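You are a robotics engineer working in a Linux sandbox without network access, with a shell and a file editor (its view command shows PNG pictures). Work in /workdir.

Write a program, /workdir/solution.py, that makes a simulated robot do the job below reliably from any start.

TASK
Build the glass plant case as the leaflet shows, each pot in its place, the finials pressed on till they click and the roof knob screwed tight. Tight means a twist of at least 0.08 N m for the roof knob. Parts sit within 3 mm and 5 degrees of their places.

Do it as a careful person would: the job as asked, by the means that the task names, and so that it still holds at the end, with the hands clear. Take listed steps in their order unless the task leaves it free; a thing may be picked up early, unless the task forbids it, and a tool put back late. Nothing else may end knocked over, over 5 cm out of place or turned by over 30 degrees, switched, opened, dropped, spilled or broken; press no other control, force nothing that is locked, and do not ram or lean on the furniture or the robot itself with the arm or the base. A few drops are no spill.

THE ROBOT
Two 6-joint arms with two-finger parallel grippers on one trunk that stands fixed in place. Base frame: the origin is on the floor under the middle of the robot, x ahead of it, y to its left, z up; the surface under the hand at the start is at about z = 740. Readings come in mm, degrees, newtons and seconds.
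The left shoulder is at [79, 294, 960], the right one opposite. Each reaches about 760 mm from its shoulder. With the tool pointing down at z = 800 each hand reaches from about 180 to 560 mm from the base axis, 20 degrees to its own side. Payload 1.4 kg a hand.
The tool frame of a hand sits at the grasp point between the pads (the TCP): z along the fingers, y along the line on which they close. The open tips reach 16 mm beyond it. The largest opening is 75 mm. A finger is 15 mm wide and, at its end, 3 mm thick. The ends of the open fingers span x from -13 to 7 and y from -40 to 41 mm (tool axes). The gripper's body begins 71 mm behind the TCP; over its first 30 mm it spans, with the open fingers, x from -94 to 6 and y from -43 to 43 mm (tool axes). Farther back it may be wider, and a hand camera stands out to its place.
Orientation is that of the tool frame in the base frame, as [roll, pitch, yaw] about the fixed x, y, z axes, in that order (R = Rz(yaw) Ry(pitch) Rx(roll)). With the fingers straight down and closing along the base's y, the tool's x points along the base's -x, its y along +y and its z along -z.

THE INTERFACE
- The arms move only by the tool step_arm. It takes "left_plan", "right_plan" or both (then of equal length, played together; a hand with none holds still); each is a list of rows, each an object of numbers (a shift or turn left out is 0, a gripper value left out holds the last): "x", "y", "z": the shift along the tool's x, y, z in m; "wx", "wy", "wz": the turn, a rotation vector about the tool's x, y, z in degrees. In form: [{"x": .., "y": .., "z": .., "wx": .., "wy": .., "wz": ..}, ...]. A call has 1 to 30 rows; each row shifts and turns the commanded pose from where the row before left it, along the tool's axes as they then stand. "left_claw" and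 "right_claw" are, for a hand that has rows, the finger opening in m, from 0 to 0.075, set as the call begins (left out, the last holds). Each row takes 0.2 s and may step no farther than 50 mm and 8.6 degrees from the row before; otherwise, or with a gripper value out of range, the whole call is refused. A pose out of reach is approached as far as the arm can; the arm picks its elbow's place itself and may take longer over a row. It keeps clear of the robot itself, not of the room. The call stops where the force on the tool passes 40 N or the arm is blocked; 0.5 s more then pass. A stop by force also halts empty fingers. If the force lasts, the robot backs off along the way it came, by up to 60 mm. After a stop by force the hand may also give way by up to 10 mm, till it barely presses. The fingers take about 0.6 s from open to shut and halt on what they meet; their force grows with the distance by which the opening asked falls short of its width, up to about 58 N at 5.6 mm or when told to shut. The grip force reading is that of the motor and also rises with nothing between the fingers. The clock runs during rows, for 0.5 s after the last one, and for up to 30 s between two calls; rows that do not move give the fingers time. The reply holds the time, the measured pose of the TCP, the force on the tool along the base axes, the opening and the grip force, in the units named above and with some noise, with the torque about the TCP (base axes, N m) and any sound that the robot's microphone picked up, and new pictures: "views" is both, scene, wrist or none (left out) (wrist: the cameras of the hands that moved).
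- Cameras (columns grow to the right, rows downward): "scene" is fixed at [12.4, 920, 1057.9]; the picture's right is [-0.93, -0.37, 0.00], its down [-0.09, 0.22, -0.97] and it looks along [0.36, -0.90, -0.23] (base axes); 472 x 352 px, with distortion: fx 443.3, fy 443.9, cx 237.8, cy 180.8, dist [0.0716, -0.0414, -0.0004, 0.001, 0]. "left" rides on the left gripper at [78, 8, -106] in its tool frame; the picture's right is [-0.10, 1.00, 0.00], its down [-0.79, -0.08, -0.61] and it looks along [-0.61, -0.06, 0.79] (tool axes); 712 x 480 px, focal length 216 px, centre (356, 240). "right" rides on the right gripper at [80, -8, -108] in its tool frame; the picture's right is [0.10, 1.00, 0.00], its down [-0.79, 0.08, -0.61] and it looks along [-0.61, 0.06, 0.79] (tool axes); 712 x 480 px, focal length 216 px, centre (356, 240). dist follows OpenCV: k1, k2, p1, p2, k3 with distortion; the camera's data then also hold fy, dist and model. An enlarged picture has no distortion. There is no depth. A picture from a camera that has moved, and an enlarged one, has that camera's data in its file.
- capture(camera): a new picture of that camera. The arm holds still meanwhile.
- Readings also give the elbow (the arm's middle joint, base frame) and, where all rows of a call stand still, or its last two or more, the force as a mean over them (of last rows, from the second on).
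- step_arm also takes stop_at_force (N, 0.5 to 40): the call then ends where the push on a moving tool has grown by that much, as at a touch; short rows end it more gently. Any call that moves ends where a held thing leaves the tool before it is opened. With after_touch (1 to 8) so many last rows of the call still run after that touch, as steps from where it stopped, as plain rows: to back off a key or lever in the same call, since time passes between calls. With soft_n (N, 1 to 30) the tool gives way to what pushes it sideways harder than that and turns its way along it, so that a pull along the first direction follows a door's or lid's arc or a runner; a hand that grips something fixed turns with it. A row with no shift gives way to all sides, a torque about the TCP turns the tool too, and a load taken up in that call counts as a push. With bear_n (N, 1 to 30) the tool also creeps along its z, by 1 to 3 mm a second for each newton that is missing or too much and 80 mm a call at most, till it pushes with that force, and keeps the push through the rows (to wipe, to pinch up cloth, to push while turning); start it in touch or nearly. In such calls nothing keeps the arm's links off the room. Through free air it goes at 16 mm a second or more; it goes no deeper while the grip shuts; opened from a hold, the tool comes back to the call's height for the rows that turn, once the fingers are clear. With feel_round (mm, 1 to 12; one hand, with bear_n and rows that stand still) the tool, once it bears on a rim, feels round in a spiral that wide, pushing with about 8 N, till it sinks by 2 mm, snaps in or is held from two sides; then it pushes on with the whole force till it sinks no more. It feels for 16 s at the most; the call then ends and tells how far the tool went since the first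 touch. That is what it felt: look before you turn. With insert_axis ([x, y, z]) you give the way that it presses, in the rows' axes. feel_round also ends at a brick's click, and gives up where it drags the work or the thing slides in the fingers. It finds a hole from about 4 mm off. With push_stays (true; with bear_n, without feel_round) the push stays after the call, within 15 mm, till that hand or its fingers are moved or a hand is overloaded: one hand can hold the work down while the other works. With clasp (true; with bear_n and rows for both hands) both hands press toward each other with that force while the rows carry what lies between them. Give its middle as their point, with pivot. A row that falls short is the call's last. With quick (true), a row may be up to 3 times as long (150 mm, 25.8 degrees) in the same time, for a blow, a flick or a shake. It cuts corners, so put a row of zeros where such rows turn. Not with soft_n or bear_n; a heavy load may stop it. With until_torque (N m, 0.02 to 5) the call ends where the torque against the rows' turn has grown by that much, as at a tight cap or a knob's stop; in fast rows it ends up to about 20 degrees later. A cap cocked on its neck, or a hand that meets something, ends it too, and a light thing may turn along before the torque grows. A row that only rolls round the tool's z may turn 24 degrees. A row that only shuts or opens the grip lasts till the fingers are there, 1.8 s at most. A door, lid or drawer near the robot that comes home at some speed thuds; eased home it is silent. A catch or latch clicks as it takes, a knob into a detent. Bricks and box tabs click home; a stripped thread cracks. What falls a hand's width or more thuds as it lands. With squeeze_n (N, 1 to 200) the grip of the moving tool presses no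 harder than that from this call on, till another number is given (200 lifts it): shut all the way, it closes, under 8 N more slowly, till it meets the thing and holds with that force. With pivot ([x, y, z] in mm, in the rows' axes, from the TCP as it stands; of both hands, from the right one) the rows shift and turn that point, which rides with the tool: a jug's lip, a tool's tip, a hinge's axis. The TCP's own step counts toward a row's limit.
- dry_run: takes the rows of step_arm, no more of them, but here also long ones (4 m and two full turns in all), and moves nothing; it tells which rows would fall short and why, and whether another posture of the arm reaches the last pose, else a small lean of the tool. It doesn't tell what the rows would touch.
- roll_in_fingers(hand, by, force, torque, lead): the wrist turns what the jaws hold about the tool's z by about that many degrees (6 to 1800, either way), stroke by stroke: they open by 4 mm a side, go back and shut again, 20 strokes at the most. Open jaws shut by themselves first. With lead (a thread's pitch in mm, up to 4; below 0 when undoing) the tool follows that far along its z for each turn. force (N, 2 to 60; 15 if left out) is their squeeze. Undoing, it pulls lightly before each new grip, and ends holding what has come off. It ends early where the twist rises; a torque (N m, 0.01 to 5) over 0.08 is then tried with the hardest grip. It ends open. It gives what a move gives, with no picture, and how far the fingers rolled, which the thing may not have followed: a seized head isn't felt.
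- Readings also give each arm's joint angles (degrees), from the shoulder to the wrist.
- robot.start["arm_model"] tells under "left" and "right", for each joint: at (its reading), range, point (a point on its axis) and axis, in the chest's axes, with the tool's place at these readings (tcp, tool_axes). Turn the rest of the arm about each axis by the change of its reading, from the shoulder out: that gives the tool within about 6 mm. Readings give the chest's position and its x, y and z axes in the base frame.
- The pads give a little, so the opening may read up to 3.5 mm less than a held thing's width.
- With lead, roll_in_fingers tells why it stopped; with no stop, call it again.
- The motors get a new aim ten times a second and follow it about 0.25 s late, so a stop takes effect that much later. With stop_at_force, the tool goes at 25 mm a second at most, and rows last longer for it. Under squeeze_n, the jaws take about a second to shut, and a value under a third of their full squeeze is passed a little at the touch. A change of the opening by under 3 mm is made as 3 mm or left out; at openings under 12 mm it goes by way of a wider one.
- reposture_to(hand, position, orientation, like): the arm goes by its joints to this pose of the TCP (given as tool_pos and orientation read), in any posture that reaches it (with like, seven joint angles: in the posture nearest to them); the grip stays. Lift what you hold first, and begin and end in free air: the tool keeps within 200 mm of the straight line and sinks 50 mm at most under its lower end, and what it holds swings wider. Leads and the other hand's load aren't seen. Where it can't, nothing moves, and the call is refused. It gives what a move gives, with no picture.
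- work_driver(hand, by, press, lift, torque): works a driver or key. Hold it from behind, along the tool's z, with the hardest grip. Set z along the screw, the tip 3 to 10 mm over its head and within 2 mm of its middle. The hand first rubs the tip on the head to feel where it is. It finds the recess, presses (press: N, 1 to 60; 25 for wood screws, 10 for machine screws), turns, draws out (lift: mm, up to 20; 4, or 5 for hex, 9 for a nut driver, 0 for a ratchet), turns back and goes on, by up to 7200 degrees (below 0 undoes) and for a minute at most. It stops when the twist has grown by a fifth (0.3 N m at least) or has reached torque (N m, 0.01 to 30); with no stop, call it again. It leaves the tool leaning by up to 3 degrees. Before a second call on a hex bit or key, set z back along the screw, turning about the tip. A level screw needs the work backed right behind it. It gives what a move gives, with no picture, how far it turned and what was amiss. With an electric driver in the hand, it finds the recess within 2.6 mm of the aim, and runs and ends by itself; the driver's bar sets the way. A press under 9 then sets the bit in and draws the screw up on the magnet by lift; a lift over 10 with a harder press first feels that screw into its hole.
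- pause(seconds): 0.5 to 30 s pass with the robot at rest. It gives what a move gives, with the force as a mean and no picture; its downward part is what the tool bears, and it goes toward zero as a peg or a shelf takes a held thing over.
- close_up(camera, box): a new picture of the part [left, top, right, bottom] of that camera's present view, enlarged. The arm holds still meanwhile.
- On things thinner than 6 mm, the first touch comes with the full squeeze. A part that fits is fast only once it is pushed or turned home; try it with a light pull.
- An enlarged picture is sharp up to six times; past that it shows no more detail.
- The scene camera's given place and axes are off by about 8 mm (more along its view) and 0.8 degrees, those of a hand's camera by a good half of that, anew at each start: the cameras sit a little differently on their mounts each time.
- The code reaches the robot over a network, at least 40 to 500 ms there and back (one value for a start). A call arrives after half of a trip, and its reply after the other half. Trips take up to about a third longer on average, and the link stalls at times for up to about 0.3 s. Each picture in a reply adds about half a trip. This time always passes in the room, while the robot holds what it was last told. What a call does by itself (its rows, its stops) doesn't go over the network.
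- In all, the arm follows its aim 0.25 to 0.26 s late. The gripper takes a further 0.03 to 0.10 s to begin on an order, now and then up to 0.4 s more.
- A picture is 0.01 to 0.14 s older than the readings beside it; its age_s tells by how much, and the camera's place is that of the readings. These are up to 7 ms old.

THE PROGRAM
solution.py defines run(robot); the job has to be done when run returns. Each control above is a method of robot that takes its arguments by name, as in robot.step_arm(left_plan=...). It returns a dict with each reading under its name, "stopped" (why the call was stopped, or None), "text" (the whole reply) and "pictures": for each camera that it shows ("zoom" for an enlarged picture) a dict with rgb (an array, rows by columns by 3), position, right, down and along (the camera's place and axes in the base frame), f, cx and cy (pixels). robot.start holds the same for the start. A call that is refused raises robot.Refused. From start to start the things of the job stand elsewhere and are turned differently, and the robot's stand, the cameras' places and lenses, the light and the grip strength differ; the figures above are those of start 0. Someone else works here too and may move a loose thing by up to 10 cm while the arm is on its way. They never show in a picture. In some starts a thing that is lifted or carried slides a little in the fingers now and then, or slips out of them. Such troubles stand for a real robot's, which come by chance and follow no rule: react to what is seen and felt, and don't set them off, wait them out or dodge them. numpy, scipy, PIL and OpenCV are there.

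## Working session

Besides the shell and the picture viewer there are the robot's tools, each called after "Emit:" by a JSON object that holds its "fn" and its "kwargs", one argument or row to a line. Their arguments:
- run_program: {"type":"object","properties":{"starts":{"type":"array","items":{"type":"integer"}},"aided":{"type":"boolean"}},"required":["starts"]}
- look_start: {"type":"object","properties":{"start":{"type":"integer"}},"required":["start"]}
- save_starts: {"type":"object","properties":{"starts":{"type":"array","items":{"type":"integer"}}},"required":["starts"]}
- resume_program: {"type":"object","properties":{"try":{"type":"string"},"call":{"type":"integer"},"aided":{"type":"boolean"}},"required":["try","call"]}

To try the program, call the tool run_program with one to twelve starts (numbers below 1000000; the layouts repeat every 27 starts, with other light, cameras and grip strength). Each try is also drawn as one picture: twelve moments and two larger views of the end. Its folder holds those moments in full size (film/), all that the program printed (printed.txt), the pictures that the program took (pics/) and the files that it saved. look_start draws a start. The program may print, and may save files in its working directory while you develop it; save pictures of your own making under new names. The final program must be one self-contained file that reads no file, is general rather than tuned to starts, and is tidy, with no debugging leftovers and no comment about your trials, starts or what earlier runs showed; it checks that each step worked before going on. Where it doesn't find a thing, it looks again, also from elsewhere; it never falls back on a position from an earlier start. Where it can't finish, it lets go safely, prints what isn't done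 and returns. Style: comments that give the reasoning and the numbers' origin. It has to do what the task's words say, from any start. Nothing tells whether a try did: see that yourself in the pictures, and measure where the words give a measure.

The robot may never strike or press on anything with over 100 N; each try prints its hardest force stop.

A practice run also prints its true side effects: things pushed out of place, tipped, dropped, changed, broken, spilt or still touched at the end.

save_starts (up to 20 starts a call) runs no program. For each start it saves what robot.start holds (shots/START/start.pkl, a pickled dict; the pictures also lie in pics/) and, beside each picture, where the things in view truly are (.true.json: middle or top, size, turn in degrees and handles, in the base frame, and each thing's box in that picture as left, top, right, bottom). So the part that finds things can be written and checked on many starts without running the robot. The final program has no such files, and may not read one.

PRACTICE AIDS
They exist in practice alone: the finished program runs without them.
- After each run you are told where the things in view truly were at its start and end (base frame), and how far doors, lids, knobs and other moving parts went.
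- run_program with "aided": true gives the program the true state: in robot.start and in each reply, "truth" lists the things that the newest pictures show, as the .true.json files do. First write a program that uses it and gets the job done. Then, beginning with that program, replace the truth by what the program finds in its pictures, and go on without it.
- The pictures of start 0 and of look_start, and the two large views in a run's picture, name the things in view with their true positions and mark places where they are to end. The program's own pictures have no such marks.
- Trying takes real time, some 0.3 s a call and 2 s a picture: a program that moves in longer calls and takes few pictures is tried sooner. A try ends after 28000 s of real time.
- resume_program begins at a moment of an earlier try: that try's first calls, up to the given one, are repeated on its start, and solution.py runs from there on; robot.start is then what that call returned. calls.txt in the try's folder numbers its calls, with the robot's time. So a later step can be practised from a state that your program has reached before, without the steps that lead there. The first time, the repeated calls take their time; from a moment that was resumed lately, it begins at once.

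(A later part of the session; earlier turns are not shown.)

```bash
cd /workdir; grep -n "STEP" runs/023_start0/trace.txt; awk '/STEP 16/,0' runs/023_start0/trace.txt | head -150
```

```text
2:[347 2s] STEP 11 the panes
42:[379 85s] STEP 12 the panes
83:[410 164s] STEP 13 the panes
121:[440 258s] STEP 14 the panes
176:[475 351s] STEP 15 the frame
204:[501 406s] STEP 16 the finials
[501 406s] STEP 16 the finials
[501 407s]  leg finial right from [ 249. -218.  757.] lean 0 to [ 358. -210.  757.] lean 0 table
[502 412s]       mv 22 at [ 241.08 -213.35  864.93] lag [-0.93  0.53 -2.25] rot 0.3 F [0.9 0.5 0.7] w 32.4
[503 412s]   look [ 243. -216.  747.]
[503 412s]     judge finial 0.82 [ 258.12 -220.49  749.28] [0.53 0.36 0.12]
[504 414s]       mv 4 at [ 249.52 -219.48  777.89] lag [-1.14 -1.93 -2.82] rot 0.2 F [0.4 0.2 1.8] w 38.5
[505 416s]    fit#30 finial sh 0.76 n 74 su 1.4 d [-0.73 -0.67  1.98 -0.15  0.01 -0.57] sd [0.34 0.14 0.14 0.27 0.34 0.35]
[505 416s]    fit#31 finial sh 0.79 n 78 su 0.8 d [-0.83 -0.57  2.12  0.05  0.62 -0.79] sd [0.35 0.14 0.17 0.39 0.88 1.05]
[505 416s]    fit#32 finial sh 0.76 n 78 su 0.9 d [-1.14 -0.14  2.69  0.49  1.98 -0.66] sd [0.34 0.13 0.18 0.49 1.17 2.45]
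[506 417s]       mv 4 at [ 249.16 -218.38  757.04] lag [-0.8  -0.25 -1.64] rot 0.2 F [0.4 0.1 1.1] w 38.5
[507 418s]       mv 1 at [ 248.05 -218.47  757.  ] lag [-1.91 -0.34 -1.68] rot 0.4 F [-0.2 -0.6  4.6] w 18.0
[508 419s]       mv 5 at [ 249.62 -216.65  785.37] lag [-0.31  1.48 -2.32] rot 0.3 F [ 0.  -1.  -1.5] w 18.0
[509 424s]       mv 21 at [ 357.34 -210.27  764.75] lag [-0.43 -0.21 -2.35] rot 0.4 F [-1.9 -0.7 -1. ] w 18.0
[510 426s]    fit#33 finial(held) sh 0.17 n 13 su 2.4 d [-0.6  -1.53 -2.06 -0.16 -0.   -0.04] sd [0.64 0.3  0.36 0.48 0.95 1.13]
[510 426s]    fit#34 finial(held) sh 0.26 n 23 su 3.5 d [-4.85 -2.66 -0.42  3.39 -0.71 -3.84] sd [0.64 0.28 0.25 0.71 1.68 2.79]
[510 426s]    fit#35 finial(held) sh 0.59 n 50 su 4.4 d [  0.61  -3.03   0.05   3.32  -1.53 -18.42] sd [0.33 0.11 0.25 0.51 1.52 5.57]
[511 430s]       mv 7 at [ 358.55 -204.84  758.22] lag [-0.2   1.15 -1.02] rot 0.3 F [-1.6 -0.2 -0.4] w 18.0
[512 432s]       mv 3 at [ 358.44 -205.87  756.23] lag [-0.38  0.59  3.46] rot 0.3 F [-0.3  1.1 13.6] w 18.0
[513 433s]       mv 3 at [ 357.33 -207.07  755.01] lag [-1.6  -0.56  6.7 ] rot 0.8 F [ 0.3  2.7 25.7] w 18.0
[513 433s]   lowered h 0.8 lag 6.7 F [ 0.3  2.7 25.7]
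[514 434s]       mv 2 at [ 358.54 -206.25  756.61] lag [1.23 0.82 2.58] rot 0.2 F [-0.7  1.1 11.8] w 18.0
[515 437s]       mv 7 at [ 359.57 -204.38  778.65] lag [ 0.56  0.24 -1.92] rot 0.2 F [ 0.5  0.3 -0.8] w 27.0
[515 437s]  leg finial right from [ 359. -216.  758.] lean 30 to [442. 108. 898.] lean 60 plinth
[516 440s]       mv 21 at [ 371.67 -262.53  855.1 ] lag [-0.57  0.87 -1.75] rot 0.7 F [-1.6  0.7 -0.6] w 27.0
[517 441s]   look [ 359. -216.  747.]
[517 441s]     judge finial 0.79 [ 359.22 -199.34  748.68] [0.5  0.37 0.13]
[518 442s]       mv 4 at [ 361.65 -227.34  779.1 ] lag [-1.   -2.16  0.57] rot 0.4 F [0.1 0.1 1.3] w 27.0
[519 443s]    fit#36 finial sh 0.72 n 61 su 3.0 d [-0.77 -0.03  4.22 -0.02  0.01  0.97] sd [0.49 0.08 0.05 0.26 0.34 0.34]
[519 443s]    fit#37 finial sh 0.72 n 61 su 1.2 d [-0.9  -0.04  5.2   0.28  0.05  1.17] sd [0.62 0.08 0.05 0.24 0.87 1.03]
[519 443s]    fit#38 finial sh 0.74 n 63 su 1.1 d [-0.95 -0.03  6.22  2.11  0.33  1.28] sd [0.84 0.08 0.07 0.25 1.28 2.41]
[520 445s]       mv 4 at [ 359.53 -214.08  761.6 ] lag [-0.99 -0.79 -0.37] rot 0.3 F [ 0.2 -0.9  0.9] w 27.0
[521 446s]       mv 2 at [ 359.55 -213.08  760.89] lag [-1.67 -0.35 -1.34] rot 0.5 F [-1.1 -0.8  0.6] w 27.0
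[522 447s]       mv 1 at [ 360.23 -213.27  761.28] lag [-0.99 -0.54 -0.95] rot 0.4 F [-1.1  0.6  0.7] w 13.7
[523 449s]       mv 5 at [ 360.96 -212.65  789.39] lag [-0.23  0.07 -1.86] rot 0.3 F [ 0.2 -0.5 -0.9] w 13.7
[524 457s]       mv 28 at [440.37 107.43 917.88] lag [-1.71 -1.11 -2.86] rot 0.3 F [-1.5 -1.8 -0.4] w 13.7
[526 460s]    fit#39 finial(held) sh 0.58 n 58 su 1.6 d [-0.09  0.71 -0.06 -0.99 -0.2   0.14] sd [0.92 0.18 0.11 0.41 1.09 0.58]
[526 460s]    fit#40 finial(held) sh 0.56 n 56 su 0.9 d [-0.09 -0.08 -0.19 -2.33 -0.54  0.06] sd [1.98 0.27 0.23 0.6  2.63 1.74]
[526 461s]    fit#41 finial(held) sh 0.50 n 53 su 0.3 d [ 0.06  0.56 -0.18 -0.47 -1.04  0.29] sd [1.21 0.25 0.17 0.65 2.77 4.06]
[526 461s]    fit#42 frame sh 0.80 n 209 su 1.7 d [ 1.7  -0.96  0.64  0.32  0.16  0.41] sd [0.08 0.08 0.08 0.04 0.06 0.08]
[526 461s]    fit#43 frame sh 0.78 n 205 su 0.7 d [ 1.62 -2.11  0.84  0.32  0.23  0.55] sd [0.07 0.1  0.09 0.05 0.06 0.08]
[526 461s]    fit#44 frame sh 0.76 n 201 su 0.3 d [ 1.75 -1.71  0.62  0.45  0.17  0.59] sd [0.08 0.09 0.08 0.05 0.05 0.08]
[527 463s]       mv 3 at [442.34 106.21 911.48] lag [-1.31 -0.86 -1.82] rot 0.4 F [-0.6 -0.1  0.8] w 13.7
[528 465s]       mv 2 at [443.23 106.39 911.9 ] lag [-1.33 -1.27 -2.68] rot 0.4 F [-2.1 -1.6 -0.3] w 13.7
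[529 467s]       mv 2 at [443.82 107.3  913.61] lag [-1.03 -0.83 -1.96] rot 0.4 F [-1.1 -0.7 -0.7] w 13.7
[530 469s]       mv 3 at [443.35 107.7  904.09] lag [-1.43 -0.34 -2.51] rot 0.4 F [ 0.1 -0.6  1.6] w 13.7
[531 474s]       mv 3 at [445.05 109.62 899.15] lag [0.16 1.84 1.53] rot 0.6 F [-2.9 -2.5  3.2] w 13.7
[532 479s]       mv 3 at [444.55 111.01 898.65] lag [0.23 4.26 4.95] rot 1.4 F [-2.3 -3.1  4.1] w 13.7
[532 479s]   lowered h 0.6 lag 4.9 F [-2.3 -3.1  4.1]
[533 483s]       mv 2 at [444.63 112.09 897.96] lag [0.34 5.36 7.23] rot 1.9 F [-1.7 -2.9  6.9] w 13.7
[534 487s]       mv 2 at [445.02 112.47 897.46] lag [0.75 5.76 9.71] rot 2.3 F [-3.  -5.5  7.5] w 13.7
[535 491s]       mv 2 at [445.01 112.65 896.78] lag [ 0.75  5.95 12.01] rot 2.8 F [-4.4 -6.6  9.9] w 13.7
[536 495s]       mv 2 at [445.09 113.03 896.28] lag [ 0.85  6.34 14.49] rot 3.3 F [-4.5 -7.5 10.5] w 13.7
[537 499s]       mv 2 at [445.18 114.01 895.58] lag [ 0.96  7.34 16.77] rot 3.8 F [ -6.  -11.   13.4] w 13.7
[538 504s]       mv 2 at [445.58 114.4  894.77] lag [ 1.37  7.74 18.93] rot 4.3 F [ -6.3 -13.3  15.5] w 13.7
[539 509s]       mv 2 at [445.57 114.88 894.17] lag [ 1.38  8.24 21.31] rot 4.9 F [ -7.1 -13.3  17.5] w 13.7
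[539 509s]   TROUBLE the finial did not click
[540 517s]       mv 6 at [445.75 114.07 915.57] lag [ 0.21 -0.8  -4.22] rot 0.4 F [-0.1 -1.1  0.4] w 13.7
[541 533s]       mv 22 at [371.71 -12.53 943.72] lag [-2.48  0.33 -3.7 ] rot 0.3 F [4.4 2.6 1.1] w 13.7
[542 534s]   look [364.  64. 752.]
[542 534s]     judge plinth 0.77 [366.2   63.85 741.81] None
[542 535s]  leg finial right from [372. -13. 944.] lean 30 to [447. 107. 898.] lean 60 plinth
[543 543s]       mv 23 at [447.68 108.92 919.55] lag [ 0.4   1.84 -1.09] rot 0.3 F [-1.  -0.7 -0.6] w 13.7
[545 546s]    fit#45 finial(held) sh 0.59 n 54 su 0.7 d [ 0.17  0.29  0.03  0.73 -0.22 -0.04] sd [0.49 0.17 0.12 0.43 1.1  0.58]
[545 546s]    fit#46 finial(held) sh 0.47 n 54 su 0.9 d [ 0.49 -2.84 -0.34 -1.61 -0.71 -0.12] sd [1.19 0.19 0.22 0.47 1.9  1.74]
[545 546s]    fit#47 finial(held) sh 0.46 n 62 su 1.2 d [ 1.09 -8.8  -0.93 -7.9  -1.85 -0.25] sd [0.63 0.09 0.18 0.32 1.37 4.05]
[545 546s]    fit#48 frame sh 0.85 n 195 su 1.9 d [-2.41 -0.1   0.68  0.48  0.09  0.54] sd [0.05 0.28 0.1  0.05 0.05 0.06]
[546 548s]       mv 3 at [445.09 107.36 911.91] lag [ 0.69 -0.08 -1.75] rot 0.5 F [0.9 0.4 0.6] w 13.7
[547 550s]       mv 2 at [444.19 107.06 911.18] lag [ 0.28 -0.42 -3.72] rot 0.5 F [1.6 1.6 0.2] w 13.7
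[548 552s]       mv 2 at [443.99 107.57 911.77] lag [-0.05 -0.18 -4.87] rot 0.3 F [-0.8 -1.  -0.5] w 13.7
[549 554s]       mv 2 at [444.4  108.09 913.86] lag [ 0.07  0.44 -4.11] rot 0.2 F [ 0.1 -0.1 -0.9] w 13.7
[550 557s]       mv 3 at [443.8  107.82 907.87] lag [-0.52  0.44 -1.12] rot 0.2 F [-0.4 -0.5  0.2] w 13.7
[551 561s]       mv 3 at [444.   108.51 899.67] lag [-0.54  1.29 -0.34] rot 0.2 F [-0.3 -0.5  2.3] w 13.7
[552 567s]       mv 3 at [444.38 109.09 898.99] lag [-0.31  2.31  2.94] rot 1.0 F [ 0.3 -0.2  3.4] w 13.7
[552 567s]   lowered h 0.5 lag 2.9 F [ 0.3 -0.2  3.4]
[553 571s]       mv 2 at [444.68 109.78 898.69] lag [0.   3.01 5.62] rot 1.4 F [-1.3 -1.1  5.1] w 13.7
[554 575s]       mv 2 at [444.86 110.57 898.08] lag [0.2  3.81 7.98] rot 2.2 F [-1.1 -1.7  6. ] w 13.7
[555 579s]       mv 2 at [444.46 111.56 897.58] lag [-0.18  4.82 10.46] rot 2.6 F [-1.4 -3.4  6.7] w 13.7
[556 583s]       mv 2 at [445.04 112.05 896.76] lag [ 0.42  5.32 12.62] rot 3.2 F [-1.4 -4.   9.3] w 13.7
[557 588s]       mv 2 at [445.53 112.83 896.28] lag [ 0.92  6.11 15.11] rot 3.8 F [-1.1 -4.8 10.3] w 13.7
[558 592s]       mv 2 at [445.72 113.42 895.57] lag [ 1.13  6.71 17.38] rot 4.3 F [-3.9 -8.3 12.3] w 13.7
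[559 596s]       mv 2 at [445.81 114.11 895.17] lag [ 1.24  7.42 19.96] rot 4.7 F [-1.7 -7.7 13.9] w 13.7
[559 596s]   TROUBLE the finial did not click
[560 604s]       mv 6 at [445.69 113.07 915.68] lag [-0.1  -1.03 -4.21] rot 0.4 F [ 0.4  0.6 -1.3] w 13.7
[561 615s]       mv 24 at [374.92 -12.35 944.24] lag [-1.33  0.73 -3.19] rot 0.5 F [ 2.2  1.1 -0.1] w 13.7
[562 617s]   look [366.  64. 752.]
[562 618s]     judge plinth 0.78 [366.15  63.83 741.55] None
[562 618s]  leg finial right from [375. -12. 944.] lean 29 to [447. 107. 898.] lean 60 plinth
[563 627s]       mv 23 at [446.7  105.42 918.4 ] lag [-0.42 -1.66 -2.35] rot 0.4 F [-0.2  0.2  0.6] w 13.7
[565 631s]    fit#49 finial(held) sh 0.59 n 59 su 1.1 d [ 0.06 -0.9  -0.42  0.59 -0.26 -0.01] sd [0.95 0.18 0.11 0.42 1.13 0.58]
[565 631s]    fit#50 finial(held) sh 0.60 n 64 su 0.9 d [ 0.31 -2.94 -0.52 -1.47 -0.54 -0.06] sd [0.52 0.16 0.14 0.49 1.51 1.74]
[565 631s]    fit#51 finial(held) sh 0.59 n 60 su 0.5 d [ 0.57 -3.2  -0.42 -2.3  -1.05 -0.08] sd [0.51 0.15 0.15 0.45 1.62 4.05]
[565 631s]    fit#52 frame sh 0.80 n 194 su 1.8 d [-1.79  0.76  0.67  0.41  0.21  0.77] sd [0.04 0.21 0.09 0.05 0.05 0.05]
[565 631s]    fit#53 frame sh 0.79 n 193 su 0.7 d [-1.8   0.91  0.6   0.46  0.21  0.8 ] sd [0.04 0.21 0.09 0.05 0.05 0.05]
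[565 631s]    fit#54 frame sh 0.83 n 201 su 0.3 d [-1.8   0.2   0.66  0.48  0.18  0.62] sd [0.03 0.27 0.09 0.04 0.05 0.05]
[566 634s]       mv 3 at [444.54 108.39 911.69] lag [-0.28 -1.42 -2.26] rot 0.3 F [-2.4 -1.9  0. ] w 13.7
[567 636s]       mv 2 at [444.15 110.51 912.48] lag [-0.85 -0.29 -3.07] rot 0.1 F [-1.6 -1.4 -0.6] w 13.7
[568 638s]       mv 2 at [445.26 110.72 913.97] lag [-0.21  0.42 -2.62] rot 0.1 F [-1.7 -1.1  0.5] w 13.7
[569 640s]       mv 2 at [444.06 110.62 912.96] lag [-1.1   0.96 -3.63] rot 0.2 F [ 1.3  0.7 -0.1] w 13.7
[570 642s]       mv 2 at [443.96 110.32 912.46] lag [-1.72  1.23 -4.84] rot 0.3 F [-4.1 -2.7 -1. ] w 13.7
[571 644s]       mv 2 at [444.85 108.92 913.67] lag [-1.41  0.2  -4.68] rot 0.4 F [-0.2 -0.1 -2.4] w 13.7
[572 647s]       mv 3 at [445.16 109.15 908.07] lag [-1.08  0.09 -1.3 ] rot 0.5 F [0.8 0.1 0.7] w 13.7
[573 653s]       mv 3 at [446.06 110.82 899.89] lag [-0.03  1.51 -0.49] rot 0.4 F [0.5 0.2 2.2] w 13.7
[574 658s]       mv 3 at [445.44 112.12 899.61] lag [-0.14  3.22  3.18] rot 1.1 F [1.4 0.5 3.8] w 13.7
[574 658s]   lowered h 0.8 lag 3.2 F [1.4 0.5 3.8]
[575 662s]       mv 2 at [445.53 112.21 899.11] lag [-0.03  3.32  5.66] rot 1.4 F [-0.8 -2.8  5.6] w 13.7
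[576 666s]       mv 2 at [445.12 113.   898.31] lag [-0.43  4.13  7.83] rot 1.9 F [ 1.2 -3.5  6.9] w 13.7
[577 670s]       mv 2 at [445.4  113.08 897.63] lag [-0.13  4.22 10.13] rot 2.5 F [-0.4 -4.2  8.5] w 13.7
[578 674s]       mv 2 at [445.7  113.57 896.83] lag [ 0.18  4.72 12.3 ] rot 2.8 F [-2.1 -4.5  9.8] w 13.7
[579 677s]       mv 2 at [445.69 114.16 896.43] lag [ 0.2   5.33 14.88] rot 3.0 F [-2.2 -8.1 10.4] w 13.7
[580 681s]       mv 2 at [445.79 115.25 895.72] lag [ 0.31  6.43 17.14] rot 3.4 F [-2.7 -9.2 12.5] w 13.7
[581 685s]       mv 2 at [445.98 115.75 895.28] lag [ 0.52  6.95 19.68] rot 4.1 F [ -4.5 -12.2  14.7] w 13.7
[581 685s]   TROUBLE the finial did not click
[582 692s]       mv 6 at [445.07 115.73 916.18] lag [-0.89 -0.01 -4.36] rot 0.6 F [ 0.6  1.  -0.6] w 13.7
[583 704s]       mv 24 at [374.9  -13.05 945.42] lag [-1.36  0.07 -2.  ] rot 0.3 F [-1.4 -0.7 -1.4] w 13.7
[584 706s]   look [366.  64. 752.]
[584 706s]     judge plinth 0.78 [365.91  63.94 741.86] None
[584 706s]  leg finial right from [375. -13. 947.] lean 28 to [444. 108. 898.] lean 60 plinth
[585 714s]       mv 23 at [444.72 107.42 917.3 ] lag [ 0.27 -1.1  -3.96] rot 0.5 F [-1.8 -1.5  0.8] w 13.7
[587 718s]    fit#55 finial(held) sh 0.53 n 52 su 1.5 d [ 0.14  0.94  0.16 -1.31  0.26  0.08] sd [0.96 0.19 0.12 0.43 1.2  0.58]
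[587 718s]    fit#56 finial(held) sh 0.49 n 49 su 0.8 d [-0.01  0.62  0.14 -2.68  0.68  0.03] sd [2.32 0.31 0.28 0.64 2.92 1.74]
[587 718s]    fit#57 finial(held) sh 0.48 n 48 su 0.5 d [-0.45 -1.55 -0.08 -5.26  1.17 -0.42] sd [3.24 0.41 0.48 0.74 3.67 3.97]
[587 718s]    fit#58 frame sh 0.88 n 246 su 1.6 d [-1.04  0.66  0.62  0.21  0.11  1.1 ] sd [0.07 0.09 0.09 0.05 0.05 0.06]
[588 721s]       mv 3 at [441.78 107.93 910.21] lag [-0.62 -1.42 -3.28] rot 0.6 F [ 1.   0.8 -0.1] w 13.7
[589 723s]       mv 2 at [442.18 109.35 912.09] lag [-0.63 -0.97 -3.71] rot 0.5 F [-1.3  0.1  0.5] w 13.7
[590 727s]       mv 3 at [442.37 109.96 905.91] lag [-0.51 -0.35 -0.91] rot 0.2 F [-0.2 -1.   2.2] w 13.7
[591 732s]       mv 3 at [443.67 111.05 899.3 ] lag [0.8  0.99 1.44] rot 0.6 F [-1.4 -1.8  3.1] w 13.7
[592 736s]       mv 3 at [443.05 112.23 898.72] lag [0.7  2.86 4.77] rot 1.7 F [ 0.4 -2.2  5.1] w 13.7
[592 736s]   lowered h 0.5 lag 4.8 F [ 0.4 -2.2  5.1]
[593 739s]       mv 2 at [443.05 113.02 898.22] lag [0.71 3.67 7.25] rot 2.0 F [-3.9 -5.6  6.4] w 13.7
[594 743s]       mv 2 at [443.64 113.79 897.43] lag [1.32 4.46 9.43] rot 2.4 F [-3.1 -6.7  9.3] w 13.7
[595 747s]       mv 2 at [444.23 114.37 896.53] lag [ 1.94  5.05 11.51] rot 2.8 F [-3.9 -6.8 10.7] w 13.7
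[596 750s]       mv 2 at [444.43 114.76 896.23] lag [ 2.15  5.45 14.2 ] rot 3.0 F [-3.6 -8.2 10.8] w 13.7
[597 754s]       mv 2 at [444.6  114.93 895.64] lag [ 2.34  5.64 16.58] rot 3.8 F [-4.3 -8.7 13.6] w 13.7
[598 759s]       mv 2 at [444.7  115.92 894.72] lag [ 2.46  6.65 18.65] rot 4.0 F [ -7.4 -14.2  16.3] w 13.7
[599 764s]       mv 2 at [444.78 116.2  894.13] lag [ 2.55  6.94 21.03] rot 4.8 F [ -6.8 -15.   18.5] w 13.7
[599 764s]   TROUBLE the finial did not click
[600 770s]       mv 6 at [445.27 115.09 915.73] lag [ 0.51 -1.1  -4.25] rot 0.7 F [ 0.1 -0.4 -0.8] w 13.7
[601 779s]       mv 22 at [375.   -13.86 944.93] lag [-1.07 -0.88 -2.5 ] rot 0.5 F [-2.   0.2 -1.2] w 13.7
[602 781s]   look [366.  64. 752.]
[602 781s]     judge plinth 0.75 [365.75  63.69 741.82] None
[602 781s]  leg finial right from [375. -14. 945.] lean 30 to [446. 107. 898.] lean 60 plinth
[603 790s]       mv 23 at [446.57 106.13 919.1 ] lag [-0.23 -0.76 -1.75] rot 0.4 F [ 0.8 -0.1 -0.1] w 13.7
[605 792s]    fit#59 finial(held) sh 0.64 n 60 su 0.8 d [ 0.26 -0.56  0.13 -0.25 -0.08 -0.09] sd [0.43 0.16 0.12 0.4  1.05 0.58]
[605 792s]    fit#60 finial(held) sh 0.50 n 55 su 1.5 d [ 0.48 -4.21 -0.42  1.37  0.73 -0.32] sd [1.67 0.18 0.19 0.37 2.09 1.73]
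[605 793s]    fit#61 finial(held) sh 0.44 n 54 su 1.3 d [ 0.61 -6.93 -1.42  6.79  1.09 -0.53] sd [1.73 0.2  0.08 0.43 2.88 4.05]
[605 793s]    fit#62 frame sh 0.78 n 183 su 1.7 d [-1.15  1.2   0.76  0.48  0.18  0.56] sd [0.03 0.22 0.09 0.05 0.05 0.06]
[605 793s]    fit#63 frame sh 0.73 n 170 su 0.9 d [-1.16 -1.94  0.84  0.8   0.18  0.62] sd [0.03 0.51 0.09 0.09 0.05 0.06]
[605 793s]    fit#64 frame sh 0.73 n 187 su 0.6 d [-2.29  5.31 -0.5   1.08 -0.01 -0.36] sd [0.09 0.36 0.13 0.07 0.05 0.06]
[606 796s]       mv 3 at [444.87 108.38 912.65] lag [-0.2  -0.82 -0.9 ] rot 0.4 F [0.6 0.2 0.5] w 13.7
[607 799s]       mv 2 at [445.88 109.08 913.34] lag [ 0.68 -0.68 -0.85] rot 0.3 F [ 2.3  0.6 -0.2] w 13.7
```

```bash
cd /workdir/dev/src; cat 00_head.py 10_geom.py 20_kin.py
```

```text
"""Builds the glass plant case as its leaflet shows."""

import copy
import functools
import itertools

import cv2
import numpy as np
from numpy.linalg import norm
from scipy.optimize import least_squares
from scipy.spatial.transform import Rotation


# ---------------------------------------------------------------------------------------------
# Geometry. Lengths are in mm and angles in degrees. A pose is a 4 x 4 matrix, or a stack of them.
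# ---------------------------------------------------------------------------------------------

X_AXIS, Y_AXIS, Z_AXIS = np.eye(3)


def shift(x=0.0, y=0.0, z=0.0):
    x, y, z = np.broadcast_arrays(x, y, z)
    T = np.tile(np.eye(4), x.shape + (1, 1))
    T[..., :3, 3] = np.stack([x, y, z], -1)
    return T


def turn(axis, degrees):
    """Rotation about a unit axis through the origin."""
    a = np.radians(np.asarray(degrees, float))[..., None, None]
    K = np.zeros((4, 4))
    K[:3, :3] = np.cross(np.eye(3), axis)
    return np.eye(4) + np.sin(a) * K + (1 - np.cos(a)) * (K @ K)


def flat_pose(x, y, z, yaw):
    return shift(x, y, z) @ turn(Z_AXIS, yaw)


def inverse(T):
    out = np.zeros_like(T)
    out[..., :3, :3] = np.swapaxes(T[..., :3, :3], -1, -2)
    out[..., :3, 3] = -(out[..., :3, :3] @ T[..., :3, 3:])[..., 0]
    out[..., 3, 3] = 1
    return out


def apply(T, points):
    return np.asarray(points, float) @ np.swapaxes(T[..., :3, :3], -1, -2) + T[..., None, :3, 3]


def place_of(T, point):
    return T[..., :3, :3] @ np.asarray(point, float) + T[..., :3, 3]


def from_vector(v):
    """The pose for a shift v[:3] and a rotation vector v[3:]."""
    v = np.asarray(v, float)
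    T = shift(v[..., 0], v[..., 1], v[..., 2])
    T[..., :3, :3] = Rotation.from_rotvec(np.radians(v[..., 3:])).as_matrix()
    return T


def to_vector(T):
    turned = np.degrees(Rotation.from_matrix(T[..., :3, :3]).as_rotvec())
    return np.concatenate([T[..., :3, 3], turned], -1)


def between(A, B, part):
    """The poses that lie the given parts of the straight way from A to B."""
    return A @ from_vector(np.multiply.outer(part, to_vector(inverse(A) @ B)))


def gap(A, B):
    """Distance and angle between two poses."""
    v = to_vector(inverse(A) @ B)
    return norm(v[..., :3], axis=-1), norm(v[..., 3:], axis=-1)


def raised(T, height):
    return shift(z=height) @ T


def yaw_of(T):
    return bearing(T[..., 0])


def lean_of(T):
    return np.degrees(np.arccos(np.clip(T[..., 2, 2], -1, 1)))


def unit(v):
    v = np.asarray(v, float)
    return v / (norm(v, axis=-1, keepdims=True) + 1e-12)


def wrapped(degrees):
    return (degrees + 180) % 360 - 180


def bearing(way):
    return np.degrees(np.arctan2(way[..., 1], way[..., 0]))


def combinations(*choices):
    return np.array(list(itertools.product(*choices)), float).T


def pointing(point, heading=0.0, tilt=0.0, side=0.0, back=0.0):
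    """The tool, `back` mm short of a point: upright with its camera behind it as seen along the
    heading, then with its tips swung ahead by `tilt` and to the left by `side`."""
    return (shift(*point) @ turn(Z_AXIS, heading) @ turn(Y_AXIS, np.negative(tilt)) @ turn(X_AXIS, side)
            @ turn(Y_AXIS, 180) @ shift(z=np.negative(back)))


# A convex solid is a list of planes (nx, ny, nz, d) with n . p + d < 0 inside. All solids have
# the same number of planes, padded by repeats, so that many can be tested at once.
PLANES = 10


def solid(planes):
    return np.resize(np.asarray(planes, float), (PLANES, 4))


def box(x0, x1, y0, y1, z0, z1):
    (x0, x1), (y0, y1), (z0, z1) = sorted((x0, x1)), sorted((y0, y1)), sorted((z0, z1))
    return solid([[-1, 0, 0, x0], [1, 0, 0, -x1], [0, -1, 0, y0], [0, 1, 0, -y1],
                  [0, 0, -1, z0], [0, 0, 1, -z1]])


def block(half_x, half_y, z0, z1, x=0.0, y=0.0):
    return box(x - half_x, x + half_x, y - half_y, y + half_y, z0, z1)


def walls(outer_x, outer_y, inner_x, inner_y, z0, z1):
    """The four sides of a rectangular ring."""
    return ([box(-outer_x, outer_x, s * inner_y, s * outer_y, z0, z1) for s in (1, -1)]
            + [box(s * inner_x, s * outer_x, -outer_y, outer_y, z0, z1) for s in (1, -1)])


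def cone(r0, z0, r1, z1):
    """An eight-sided stand-in for a truncated cone about z, with its corners on the circles."""
    a = np.radians(np.arange(8) * 45.0)
    r0, r1 = r0 * np.cos(np.pi / 8), r1 * np.cos(np.pi / 8)
    slope = (r1 - r0) / (z1 - z0)
    sides = np.c_[np.cos(a), np.sin(a), np.full(8, -slope), np.full(8, slope * z0 - r0)]
    return solid(np.vstack([sides / np.hypot(1, slope), [0, 0, -1, z0], [0, 0, 1, -z1]]))


def bar(a, b, half):
    """A square bar from point a to point b."""
    along = unit(np.subtract(b, a))
    side = unit(np.cross(along, Z_AXIS if abs(along[2]) < 0.9 else X_AXIS))
    T = shift(*a)
    T[:3, :3] = np.c_[side, np.cross(along, side), along]
    return block(half, half, 0, norm(np.subtract(b, a))) @ inverse(T)


def depth_outside(solids, points):
    """How far each point lies outside the nearest solid (a little less near corners)."""
    if len(solids) == 0:
        return np.full(points.shape[:-1], 1e3)
    flat = np.c_[points.reshape(-1, 3), np.ones(points.size // 3)].astype(np.float32)
    planes = np.swapaxes(solids, 0, 1).astype(np.float32)
    worst = planes[0] @ flat.T
    for plane in planes[1:]:
        np.maximum(worst, plane @ flat.T, out=worst)
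    return worst.min(0).reshape(points.shape[:-1])


def hidden(solids, eye, points, grow):
    """Which points the solids, each grown by `grow`, hide from the eye."""
    out = np.zeros(len(points), bool)
    rays = (points - eye).T.astype(np.float32)
    batch = max(1, 20000 // max(len(points), 1))
    for first in range(0, len(solids), batch):
        planes = solids[first:first + batch].astype(np.float32)
        at_eye = (planes[..., :3] @ eye.astype(np.float32) + planes[..., 3] - grow)[..., None]
        rate = planes[..., :3] @ rays
        crossing = -at_eye / np.where(np.abs(rate) < 1e-6, 1e-6, rate)
        enters = np.where(rate <= -1e-6, crossing, 0).max(1)
        leaves = np.where(rate > -1e-6, crossing, 1).min(1)
        out |= (enters < np.minimum(leaves, 1)).any(0)
    return out


# An edge is kept as sample points, each a row (x, y, z, and the edge's direction there).

def line(a, b, step=4.0):
    a, b = np.asarray(a, float), np.asarray(b, float)
    length = norm(b - a)
    count = max(2, int(round(length / step)))
    margin = min(0.15, 1.0 / length)  # corners are left out: their gradient has no one direction
    part = margin + (1 - 2 * margin) * (np.arange(count) + 0.5) / count
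    return np.c_[a + part[:, None] * (b - a), np.tile(unit(b - a), (count, 1))]


def outline(corners, step=4.0):
    return np.vstack([line(a, b, step) for a, b in zip(corners, np.roll(corners, -1, 0))])


CORNERS = ((1, 1), (-1, 1), (-1, -1), (1, -1))


def rectangle(half_x, half_y, z, step=4.0, x=0.0, y=0.0):
    return outline([(x + a * half_x, y + b * half_y, z) for a, b in CORNERS], step)


def uprights(half_x, half_y, z0, z1, step=4.0):
    return np.vstack([line((a * half_x, b * half_y, z0), (a * half_x, b * half_y, z1), step)
                      for a, b in CORNERS])


def circle(radius, z, count=24, x=0.0, y=0.0):
    a = np.arange(count) * 2 * np.pi / count
    c, s = np.cos(a), np.sin(a)
    return np.c_[x + radius * c, y + radius * s, np.full(count, z), -s, c, 0 * c]


class Turned:
    """A surface turned about z from the profile [(r, z), ...], whose outline depends on the eye."""

    def __init__(self, profile, step=1.5):
        points = np.array(profile, float)
        ways = unit(np.diff(points, axis=0))
        flanks = [line((*a, 0), (*b, 0), step) for a, b in zip(points, points[1:]) if a[1] != b[1]]
        self.flanks = np.vstack(flanks)[:, [0, 1, 3, 4]]
        rims = [(circle(r, z, max(8, round(5 * r / step))), [*before, *after])
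                for (r, z), before, after in zip(points[1:], ways, ways[1:])]
        self.rims = np.vstack([np.zeros((0, 10))]
                              + [np.c_[rim, np.tile(sides, (len(rim), 1))] for rim, sides in rims])

    def outline(self, eye):
        """Edge samples where the line of sight grazes a flank, or a rim between a flank that
        faces the eye and one that faces away."""
        x, y, z = self.rims[:, :3].T
        outwards = (x * (eye[0] - x) + y * (eye[1] - y)) / np.hypot(x, y)
        faces = self.rims[:, [7, 9]] * outwards[:, None] > self.rims[:, [6, 8]] * (eye[2] - z)[:, None]
        rows = [self.rims[faces[:, 0] != faces[:, 1], :6]]
        r, z, dr, dz = self.flanks.T
        cosine = (r + dr / dz * (eye[2] - z)) / max(np.hypot(eye[0], eye[1]), 1e-6)
        for side in (1, -1):
            a = np.arctan2(eye[1], eye[0]) + side * np.arccos(np.clip(cosine, -1, 1))
            c, s = np.cos(a), np.sin(a)
            rows.append(np.c_[r * c, r * s, z, dr * c, dr * s, dz][np.abs(cosine) < 0.97])
        return np.vstack(rows)


def moved_edges(T, edges):
    return np.c_[apply(T, edges[:, :3]), edges[:, 3:] @ T[:3, :3].T]


# ---------------------------------------------------------------------------------------------
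# The arm's kinematics, and the difference between where it is read and where it is
# ---------------------------------------------------------------------------------------------

class Kinematics:
    """Joints 2 to 4 are parallel and the axes of 5 and 6 meet, so the inverse has a closed form."""

    HOME = np.array([0.0, 0.0, 0.0, 0.0, 90.0, 0.0])  # stretched straight up, facing ahead

    def __init__(self, model, chest):
        real = [i for i, axis in enumerate(model["axis"]) if norm(axis) > 0.5]
        self.limits = np.array(model["range"])[real]
        self.zero = np.array(model["at"])[real]
        self.axes = unit(np.array(model["axis"])[real])
        self.points = np.array(model["point"])[real] + chest
        self.tool = shift(*np.add(model["tcp"], chest))
        self.tool[:3, :3] = Rotation.from_matrix(np.array(model["tool_axes"]).T).as_matrix()
        # Restate the model at HOME, where every axis lies along an axis of the base.
        links = self.links(self.HOME)
        self.axes = np.round([link[:3, :3] @ axis for link, axis in zip(links, self.axes)])
        self.points = np.array([place_of(link, p) for link, p in zip(links, self.points)])
        self.tool = links[-1] @ self.tool
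        self.tool[:3, :3] = np.round(self.tool[:3, :3])
        self.zero = self.HOME
        self.base = self.points[0, :2]
        self.points[:, 1] = self.base[1]
        self.points[4:] = (self.points[5, 0], self.base[1], self.points[4, 2])

    def links(self, q):
        """How each link has moved from the model's posture."""
        q = np.asarray(q, float)
        out, T = [], np.eye(4)
        for i, (axis, point) in enumerate(zip(self.axes, self.points)):
            step = turn(axis, q[..., i] - self.zero[i])
            step[..., :3, 3] = point - step[..., :3, :3] @ point
            T = T @ step
            out.append(T)
        return out

    def forward(self, q):
        return self.links(q)[-1] @ self.tool

    def joints_for(self, T):
        """Joint angles for tool poses, elbow up. Out of reach, the elbow's angle falls below
        its straight value, which `slack` then reports."""
        shoulder, elbow, fourth, wrist = self.points[1:5]
        moved = T @ inverse(self.tool)
        centre = place_of(moved, wrist)
        out_x, out_y = centre[..., 0] - self.base[0], centre[..., 1] - self.base[1]
        heading = np.degrees(np.arctan2(out_y, out_x))
        R = turn(Z_AXIS, -heading) @ moved  # = Ry(pitch) Rx(side) Rz(roll)
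        pitch = np.arctan2(R[..., 0, 2], R[..., 2, 2]) % (2 * np.pi)
        side = -np.degrees(np.arcsin(np.clip(R[..., 1, 2], -1, 1)))
        roll = np.degrees(np.arctan2(R[..., 1, 0], R[..., 1, 1]))
        hand_x, _, hand_z = wrist - fourth
        far = (np.hypot(out_x, out_y) + self.base[0] - shoulder[0]
               - hand_x * np.cos(pitch) - hand_z * np.sin(pitch))
        high = centre[..., 2] - shoulder[2] + hand_x * np.sin(pitch) - hand_z * np.cos(pitch)
        upper, lower = elbow - shoulder, fourth - elbow
        a, b = norm(upper), norm(lower)
        cosine = (far ** 2 + high ** 2 - a * a - b * b) / (2 * a * b)
        bend = np.arccos(np.clip(cosine, -1, 1))
        q2 = np.arctan2(far, high) - np.arctan2(b * np.sin(bend), a + b * np.cos(bend))
        q3 = bend - np.arctan2(lower[0], lower[2]) - np.maximum(cosine - 1, 0)
        return np.stack([heading * self.axes[0, 2], np.degrees(q2), np.degrees(q3),
                         np.degrees(pitch - q2 - q3), self.HOME[4] + side * self.axes[4, 0],
                         roll * self.axes[5, 2]], -1)

    def slack(self, q):
        """Degrees left to the nearest limit. The elbow is straight at 14, where the arm can no
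        longer move outwards, so its limit is taken at 24."""
        low = np.maximum(self.limits[:, 0], [-180, -180, 24, -180, -180, -180])
        return np.minimum(q - low, self.limits[:, 1] - q).min(-1)

    def gravity(self, q):
        """Rough torques (N m) on the joints from the arm's weight, with guessed masses (kg).
        Only their pattern matters: the give per N m is fitted."""
        links = self.links(q)
        p, tool = self.points, self.tool
        masses = [(1, 1.4, (p[1] + p[2]) / 2), (2, 1.0, (p[2] + p[3]) / 2), (3, 0.45, p[3]),
                  (4, 0.4, p[4]), (5, 0.7, place_of(tool, (-40, 0, -90)))]
        torques = np.zeros(np.shape(q))
        for j in range(1, 6):
            axis, pivot = links[j][..., :3, :3] @ self.axes[j], place_of(links[j], p[j])
            for link, mass, centre in masses:
                if link >= j:
                    lever = place_of(links[link], centre) - pivot
                    turning = lever[..., 0] * axis[..., 1] - lever[..., 1] * axis[..., 0]
                    torques[..., j] += mass * 9.81e-3 * turning
        return torques


class ArmModel:
    """True joint angle = reading + offset + give x gravity torque + play on gravity's side.
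    The arm's foot and the hand camera's mount are each a little off as well."""

    OFFSET, GIVE, PLAY, FOOT, MOUNT = (slice(i, i + 6) for i in range(0, 30, 6))
    # What is expected before anything is seen: the brief's "2 to 6 degrees" shared among the
    # joints, and its 5 mm and half a degree for the camera.
    SPREAD = np.array([3, 3, 3, 3, 3, 3] + [0.01, 0.06, 0.1, 0.5, 0.6, 0.6]
                      + [0.01, 0.01, 0.01, 0.15, 0.15, 0.01] + [5, 5, 5, 0.8, 0.8, 0.5]
                      + [4, 4, 7, 0.4, 0.4, 0.4])

    def __init__(self, kinematics, mount):
        self.kin = kinematics
        self.given_mount = mount
        self.errors = np.zeros(len(self.SPREAD))

    def mount(self):
        return self.given_mount @ from_vector(self.errors[self.MOUNT])

    def foot(self):
        centre = shift(*self.kin.points[1])
        return centre @ from_vector(self.errors[self.FOOT]) @ inverse(centre)

    def joint_errors(self, q):
        torque, e = self.kin.gravity(q), self.errors
        return e[self.OFFSET] + e[self.GIVE] * torque + e[self.PLAY] * np.tanh(torque / 0.1)

    def true_pose(self, q):
        return self.foot() @ self.kin.forward(q + self.joint_errors(q))

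    def joints_for(self, T):
        """The joint readings at which the tool truly has the pose T."""
        true = self.kin.joints_for(inverse(self.foot()) @ T)
        return true - self.joint_errors(true - self.errors[self.OFFSET])
```

```bash
cd /workdir/dev/src; cat 30_parts.py 35_kinds.py
```

```text
# ---------------------------------------------------------------------------------------------
# The parts and the hand. Sizes were measured in close-up pictures. A part's origin is the middle
# of its foot, with z up and x along its long side.
# ---------------------------------------------------------------------------------------------

TABLE = 740.0


class Shape:
    """Edges to see a thing by, and solids to keep clear of; `opaque` are those that hide edges."""

    def __init__(self, edges, solids, turned=None, opaque=None):
        self.edges = np.vstack([np.zeros((0, 6)), *edges])
        self.solids = np.array(solids)
        self.opaque = self.solids if opaque is None else np.reshape(opaque, (-1, PLANES, 4))
        self.turned = turned
        points = np.vstack([self.edges[:, :3], turned.rims[:, :3]]) if turned else self.edges[:, :3]
        low, high = points.min(0), points.max(0)
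        self.middle = (low + high) / 2
        self.bounds = box(*np.transpose([low - 1, high + 1]).ravel())
        self.filling = combinations(*(np.linspace(a, b, 2 + int((b - a) / 20)) for a, b in zip(low, high))).T
        self.radius = norm(points - self.middle, axis=1).max()
        self.hull = points[np.unique((points / 8).round(), axis=0, return_index=True)[1]]

    def edges_from(self, eye):
        """The edges that face the eye. The solids are shrunk, since the edges lie on them."""
        edges = np.vstack([self.edges, self.turned.outline(eye)]) if self.turned else self.edges
        return edges[~hidden(self.opaque, eye, edges[:, :3], -0.12)]


class Group:
    """Several shapes, each at its pose, that are looked for as one."""

    def __init__(self, members):
        self.members = members
        self.opaque = np.concatenate([shape.opaque @ inverse(T) for shape, T in members])

    def edges_from(self, eye):
        edges = np.vstack([moved_edges(T, shape.edges_from(place_of(inverse(T), eye)))
                           for shape, T in self.members])
        return edges[~hidden(self.opaque, eye, edges[:, :3], -0.12)] if self.members[1:] else edges


def slab_edges(half_x, half_y, z0, z1):
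    return [rectangle(half_x, half_y, z1), rectangle(half_x, half_y, z0, 8),
            uprights(half_x, half_y, z0, z1)]


SOCKETS = [(80 * a, 55 * b) for a, b in CORNERS]
GRID_HOLES = [(36 * a, 22 * b) for a, b in CORNERS]


def plinth_shape():
    edges = slab_edges(98, 73, 0, 24) + [rectangle(71.2, 46.1, 24), rectangle(71.2, 46.1, 6, 7)]
    edges += [rectangle(6.26, 6.26, 24, 2.5, x, y) for x, y in SOCKETS]
    return Shape(edges, walls(98, 73, 71.2, 46.1, 0, 24) + [block(98, 73, 0, 6)])


def grid_shape():
    edges = [rectangle(69.5, 44.5, 14), rectangle(69.5, 44.5, 11, 10), rectangle(2.8, 16, 36, 3),
             uprights(2.8, 16, 14, 36)] + [circle(17, 14, 24, x, y) for x, y in GRID_HOLES]
    return Shape(edges, [block(69.5, 44.5, 11, 14), block(2.8, 16, 14, 36)])


def pot_shape():
    """The plant's leaves spread as wide as the rim and hide the inside."""
    body = [cone(12.5, 0, 17, 29), cone(19, 29, 19, 38)]
    return Shape([circle(19, 38, 40)], body + [cone(15, 38, 15, 66)],
                 Turned([(0, 0), (12.5, 0), (17, 29), (19, 29), (19, 38)], 2),
                 opaque=body + [cone(17, 44, 14, 56)])


def post_shape():
    edges = [uprights(8, 8, 17, 127), uprights(6, 6, 2, 17, 3), rectangle(6, 6, 0, 3)]
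    opaque = [block(4, 4, 17, 127), block(6, 6, 0, 17), cone(2.95, 127, 2.95, 145)]
    for a, b in CORNERS:
        edges += [line((8 * a, 1.95 * b, 17), (8 * a, 1.95 * b, 120), 8),
                  line((1.95 * a, 8 * b, 17), (1.95 * a, 8 * b, 120), 8),
                  rectangle(2.3, 2.3, 127, 1.5, 5.7 * a, 5.7 * b),
                  line((8 * a, 1.95 * b, 17), (8 * a, 8 * b, 17), 1.5),
                  line((1.95 * a, 8 * b, 17), (8 * a, 8 * b, 17), 1.5)]
        opaque += [box(1.95 * a, 8 * a, 1.95 * b, 8 * b, 17, 120),
                   box(3.4 * a, 8 * a, 3.4 * b, 8 * b, 120, 127)]
    return Shape(edges, [block(8, 8, 0, 127), block(3, 3, 127, 148)],
                 Turned([(2.95, 127), (2.95, 145), (1.2, 148), (0, 148)]), opaque)


def pane_shape(half):
    inner = half - 4.5  # the glass has a red-brown border
    edges = [rectangle(half, 1.5, 108, 3), rectangle(half, 1.5, 0, 6), uprights(half, 1.5, 0, 108),
             uprights(inner, 1.5, 4.5, 103.5, 6)]
    edges += [line((-inner, y, z), (inner, y, z), 6) for y in (1.5, -1.5) for z in (4.5, 103.5)]
    # In the hand a pane is seen edge on, and only its corners tell where it is in its own plane.
    edges += [line((x, -1.4, z), (x, 1.4, z), 0.35) for x in (half, -half) for z in (0, 108)]
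    border = [block(half, 1.5, 103.5, 108), block(half, 1.5, 0, 4.5)]
    border += [box(s * half, s * inner, -1.5, 1.5, 0, 108) for s in (1, -1)]
    return Shape(edges, [block(half, 1.5, 0, 108)], opaque=border)


def frame_shape():
    edges = slab_edges(92, 67, 0, 10) + [rectangle(67.9, 42.9, 10), rectangle(67.9, 42.9, 0, 8)]
    return Shape(edges + [circle(3.5, 10, 12, x, y) for x, y in SOCKETS],
                 walls(92, 67, 67.9, 42.9, 0, 10))


def roof_shape():
    edges = [rectangle(72, 47, 9), rectangle(72, 47, 6, 8), rectangle(63, 38, 9),
             rectangle(10, 10, 61, 2), uprights(10, 10, 47, 61, 2)]
    rim, hub = walls(72, 47, 63, 38, 6, 9), block(10, 10, 45, 61)
    ribs = [bar((64 * a, 39 * b, 9), (8 * a, 8 * b, 47), 1.5) for a, b in CORNERS]
    slopes = np.array([[38, 0, 56, -3090], [-38, 0, 56, -3090], [0, 38, 31, -1870], [0, -38, 31, -1870],
                       [0, 0, -1, 0], [0, 0, 1, -47], [1, 0, 0, -72], [-1, 0, 0, -72],
                       [0, 1, 0, -47], [0, -1, 0, -47]], float)
    glass = solid(slopes / norm(slopes[:, :3], axis=1, keepdims=True))
    return Shape(edges, [block(72, 47, 6, 9), glass, hub, block(3, 3, 61, 71)],
                 Turned([(2.9, 61), (2.9, 70), (1.9, 71), (0, 71)]), rim + ribs + [hub])


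def turned_shape(profile):
    solids = [cone(*a, *b) for a, b in zip(profile, profile[1:]) if a[1] < b[1]]
    return Shape([], solids, Turned([(0, 0), *profile, (0, profile[-1][1])], 1.0))


def holder_shape(half_x, half_y, height):
    return Shape(slab_edges(half_x, half_y, 0, height), [block(half_x, half_y, 0, height)])


def easel_shape():
    """The leaflet's board, which leans back by 30 degrees."""
    edges = [line((0, -210, 3), (0, 210, 3), 14)] + [line((0, y, 3), (75, y, 133)) for y in (210, -210)]
    body = solid([[-0.866, 0, 0.5, -1.5], [0, 1, 0, -210], [0, -1, 0, -210], [0, 0, 1, -265],
                  [1, 0, 0, -190], [0, 0, -1, 0]])
    return Shape(edges, [body])


# Cross-sections of a finger from its tip back: z, x of its back, thickness. Its front is at x = 6.3.
FINGER = np.array([(15.5, -6, 2.8), (-12, -28, 7.6), (-42, -58, 20), (-62, -90, 30), (-73, -90, 30)])


def finger_shape(width):
    """The fingers' edges that the hand's own camera sees, in the tool frame."""
    edges = np.vstack([line((6.2, 2.66, 14.7), (6.2, 7.52, -12.2), 1.7),
                       line((6.2, 7.52, -12.2), (6.2, 20.06, -42), 2.5),
                       line((6.2, 0.05, 14.7), (-5.8, 0.05, 15), 1.3),
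                       line((-5.8, 0.05, 15), (-28, 0.38, -12), 2.5),
                       line((6.2, 0.3, 14.7), (6.2, 2.6, 14.7), 0.7)])
    edges[:, 1] += width / 2
    return Shape([edges, edges * [1, -1, 1, 1, -1, 1]], [], opaque=[])


def hand_solids(width):
    """What the hand hides from its own camera."""
    solids = [box(-94, 8, -50, 50, -101, -71), block(30, 30, -200, -100, x=-44)]
    for (z0, x0, u0), (z1, x1, u1) in zip(FINGER, FINGER[1:]):
        back, thick = (x1 - x0) / (z1 - z0), (u1 - u0) / (z1 - z0)
        for s in (1, -1):
            planes = np.array([[1, 0, 0, -6.3], [-1, 0, back, x0 - back * z0], [0, -s, 0, width / 2],
                               [0, s, -thick, thick * z0 - u0 - width / 2], [0, 0, 1, -z0], [0, 0, -1, z1]])
            solids.append(solid(planes / norm(planes[:, :3], axis=1, keepdims=True)))
    return np.array(solids)


@functools.cache
def hand_spheres(width, camera):
    """Rows (x, y, z, radius) that fill the fingers, the gripper's body, the wrist and the camera.
    They grow away from the fingertips, by what a turn of 3 degrees would move them."""
    rows, z = [], 14.0
    while z > -70:
        back, thick = (np.interp(-z, -FINGER[:, 0], FINGER[:, k]) for k in (1, 2))
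        r = thick / 2
        for x in np.linspace(6.3 - r, back + r, int((6.3 - back) / max(1.5 * r, 3)) + 1):
            rows += [(x, s * (width / 2 + r), z, r) for s in (1, -1)]
        z -= max(1.4 * r, 3)
    rows += [(x, y, -86, 16) for x in np.linspace(-80, -8, 5) for y in np.linspace(-40, 40, 5)]
    rows += [(-44, 0, z, 36) for z in (-120, -150, -180)] + [(-85, 0, -135, 25)]
    rows += [(camera[0] + 10, camera[1], camera[2] - 12, 24)]
    rows = np.array(rows + [(x, camera[1], -125, 10) for x in (0, 18, 36, 54)])
    rows[:, 3] += 0.05 * np.hypot(rows[:, 0], rows[:, 2] - 10)
    return rows


def pinches(point, below, tilts, headings=(0,)):
    """Tool poses that pinch a point, with the lowest corner of the fingertips `below` mm under it."""
    heading, tilt = combinations(headings, tilts)
    t = np.radians(tilt)
    return pointing(point, heading, tilt, back=15.5 - (below - 6.2 * np.abs(np.sin(t))) / np.cos(t))


class Kind:
    """How things of one shape are found and held.

    fold:    how many times the shape repeats round its z
    width:   what is between the fingers
    back:    from how far off the fingers come, to start clear of it
    grips:   tool poses in its frame with which it can be set in its place
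    rough:   further grips, only good for bringing it to a better spot
    stances: how it may lie on the table, the usual way first
    """

    def __init__(self, shape, fold, width=0, back=0, grips=(), rough=(), stances=(np.eye(4),), brass=False):
        self.shape, self.fold, self.width, self.back = shape, fold, width, back
        self.spins = turn(Z_AXIS, np.arange(fold) * 360 / fold)
        self.exact = sum(map(len, grips))
        self.grips = np.concatenate([np.zeros((0, 4, 4)), *grips, *rough])
        self.openings = width + np.where(np.arange(len(self.grips)) < self.exact, 14, 24)
        self.stances, self.brass = stances, brass

    @property
    def sparse(self):
        """The same with fewer ways to hold it, for quick estimates."""
        other = copy.copy(self)
        other.spins, other.grips = thinned(self.spins, 12), self.grips[:self.exact]
        return other


def lying(shape, radius):
    """The stance of a thing on its side, with its top towards +x."""
    return shift(-shape.middle[2], 0, radius) @ turn(Y_AXIS, 90)


def finial_kind():
    """A finial lies on its side and ends upright, so the hand's two tilts add up to a right angle."""
    shape = turned_shape([(7.2, 0), (7.2, 13), (3.4, 16.8), (6.2, 20.2), (6, 21.8), (0.6, 29)])
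    stance = lying(shape, 7.2)
    collar = place_of(stance, (0, 0, 8))
    grips = [pinches(collar, 6, (0, -15, -30, -40)), pinches(collar, 6, (45, 50), (180,))]
    rough = [pinches(collar, 6, (0, 20, 35, 46), np.add.outer((0, 180), (0, 25, -25, 50, -50)).ravel())]
    grips, rough = ([inverse(stance) @ grip for grip in some] for some in (grips, rough))
    return Kind(shape, 24, 14.4, 24, grips, rough, (stance, np.eye(4)), brass=True)


TILTS = (-30, -15, 0, 15, 30, 44)  # beyond these, the camera or the wrist would touch the table
PLINTH = Kind(plinth_shape(), 2, 26.9, 24,
              [pinches((x, 59.5, 17), 7, TILTS[1:5], (0, 180)) for x in range(-56, 57, 14)]
              + [pinches((84.5, y, 17), 7, TILTS[1:5], (90, 270)) for y in range(-32, 33, 16)])
GRID = Kind(grid_shape(), 2, 5.6, 30, [pinches((0, 0, 27), 10, TILTS, (90,))])
POT = Kind(pot_shape(), 24, 38, 52, [pinches((0, 0, 33.5), 7, (-15, 0, 15, 30))],
           [pinches((0, 0, 33.5), 8, (40, 48))])
# With its camera over a post the hand could not see the post's foot, so it leans little that way.
POST = Kind(post_shape(), 4, 16, 62, [pointing((0, 0, 112), 0, (-12, 0, 12, 24, 36, 46, 56))])
# A pane is held deep, since the arm can't point down far out when it is high up.
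LONG_PANE, SHORT_PANE = (Kind(pane_shape(half), 2, 3, 62, [pointing((0, 0, 74), 0, np.arange(-12, 49, 12))])
                         for half in (75.5, 50.5))
FRAME = Kind(frame_shape(), 2, 24.1, 22,
             [pinches((0, 55, 5), 3.5, TILTS, (0, 180)), pinches((80, 0, 5), 3.5, TILTS, (90, 270))])
ROOF = Kind(roof_shape(), 2, 20, 34, [pinches((0, 0, 55), 6, TILTS, (0, 90))],
            [pinches((0, 0, 55), 6, (52,), (0, 90))])
FINIAL = finial_kind()
# The wrist turns the knob about the tool's own axis, so only the upright grip will do for that.
KNOB = Kind(turned_shape([(7, 0), (7, 9.7), (13, 13.2), (13, 22.5), (11.5, 24.6), (1, 29.4)]), 24, 26, 30,
            [pinches((0, 0, 18), 8, (0,))], [pinches((0, 0, 18), 8, (15, 30, 40, 47))], brass=True)
STAND, RACK = Kind(holder_shape(90, 30, 22), 2), Kind(holder_shape(87, 71, 22), 1)
EASEL = Kind(easel_shape(), 1)

# Shares of red, green and blue in the pictures.
BRASS = (0.51, 0.37, 0.12)
POT_COLOURS = {"orange": (0.58, 0.28, 0.14), "blue": (0.19, 0.32, 0.49),
               "yellow": (0.50, 0.39, 0.11), "white": (0.35, 0.34, 0.31)}
```

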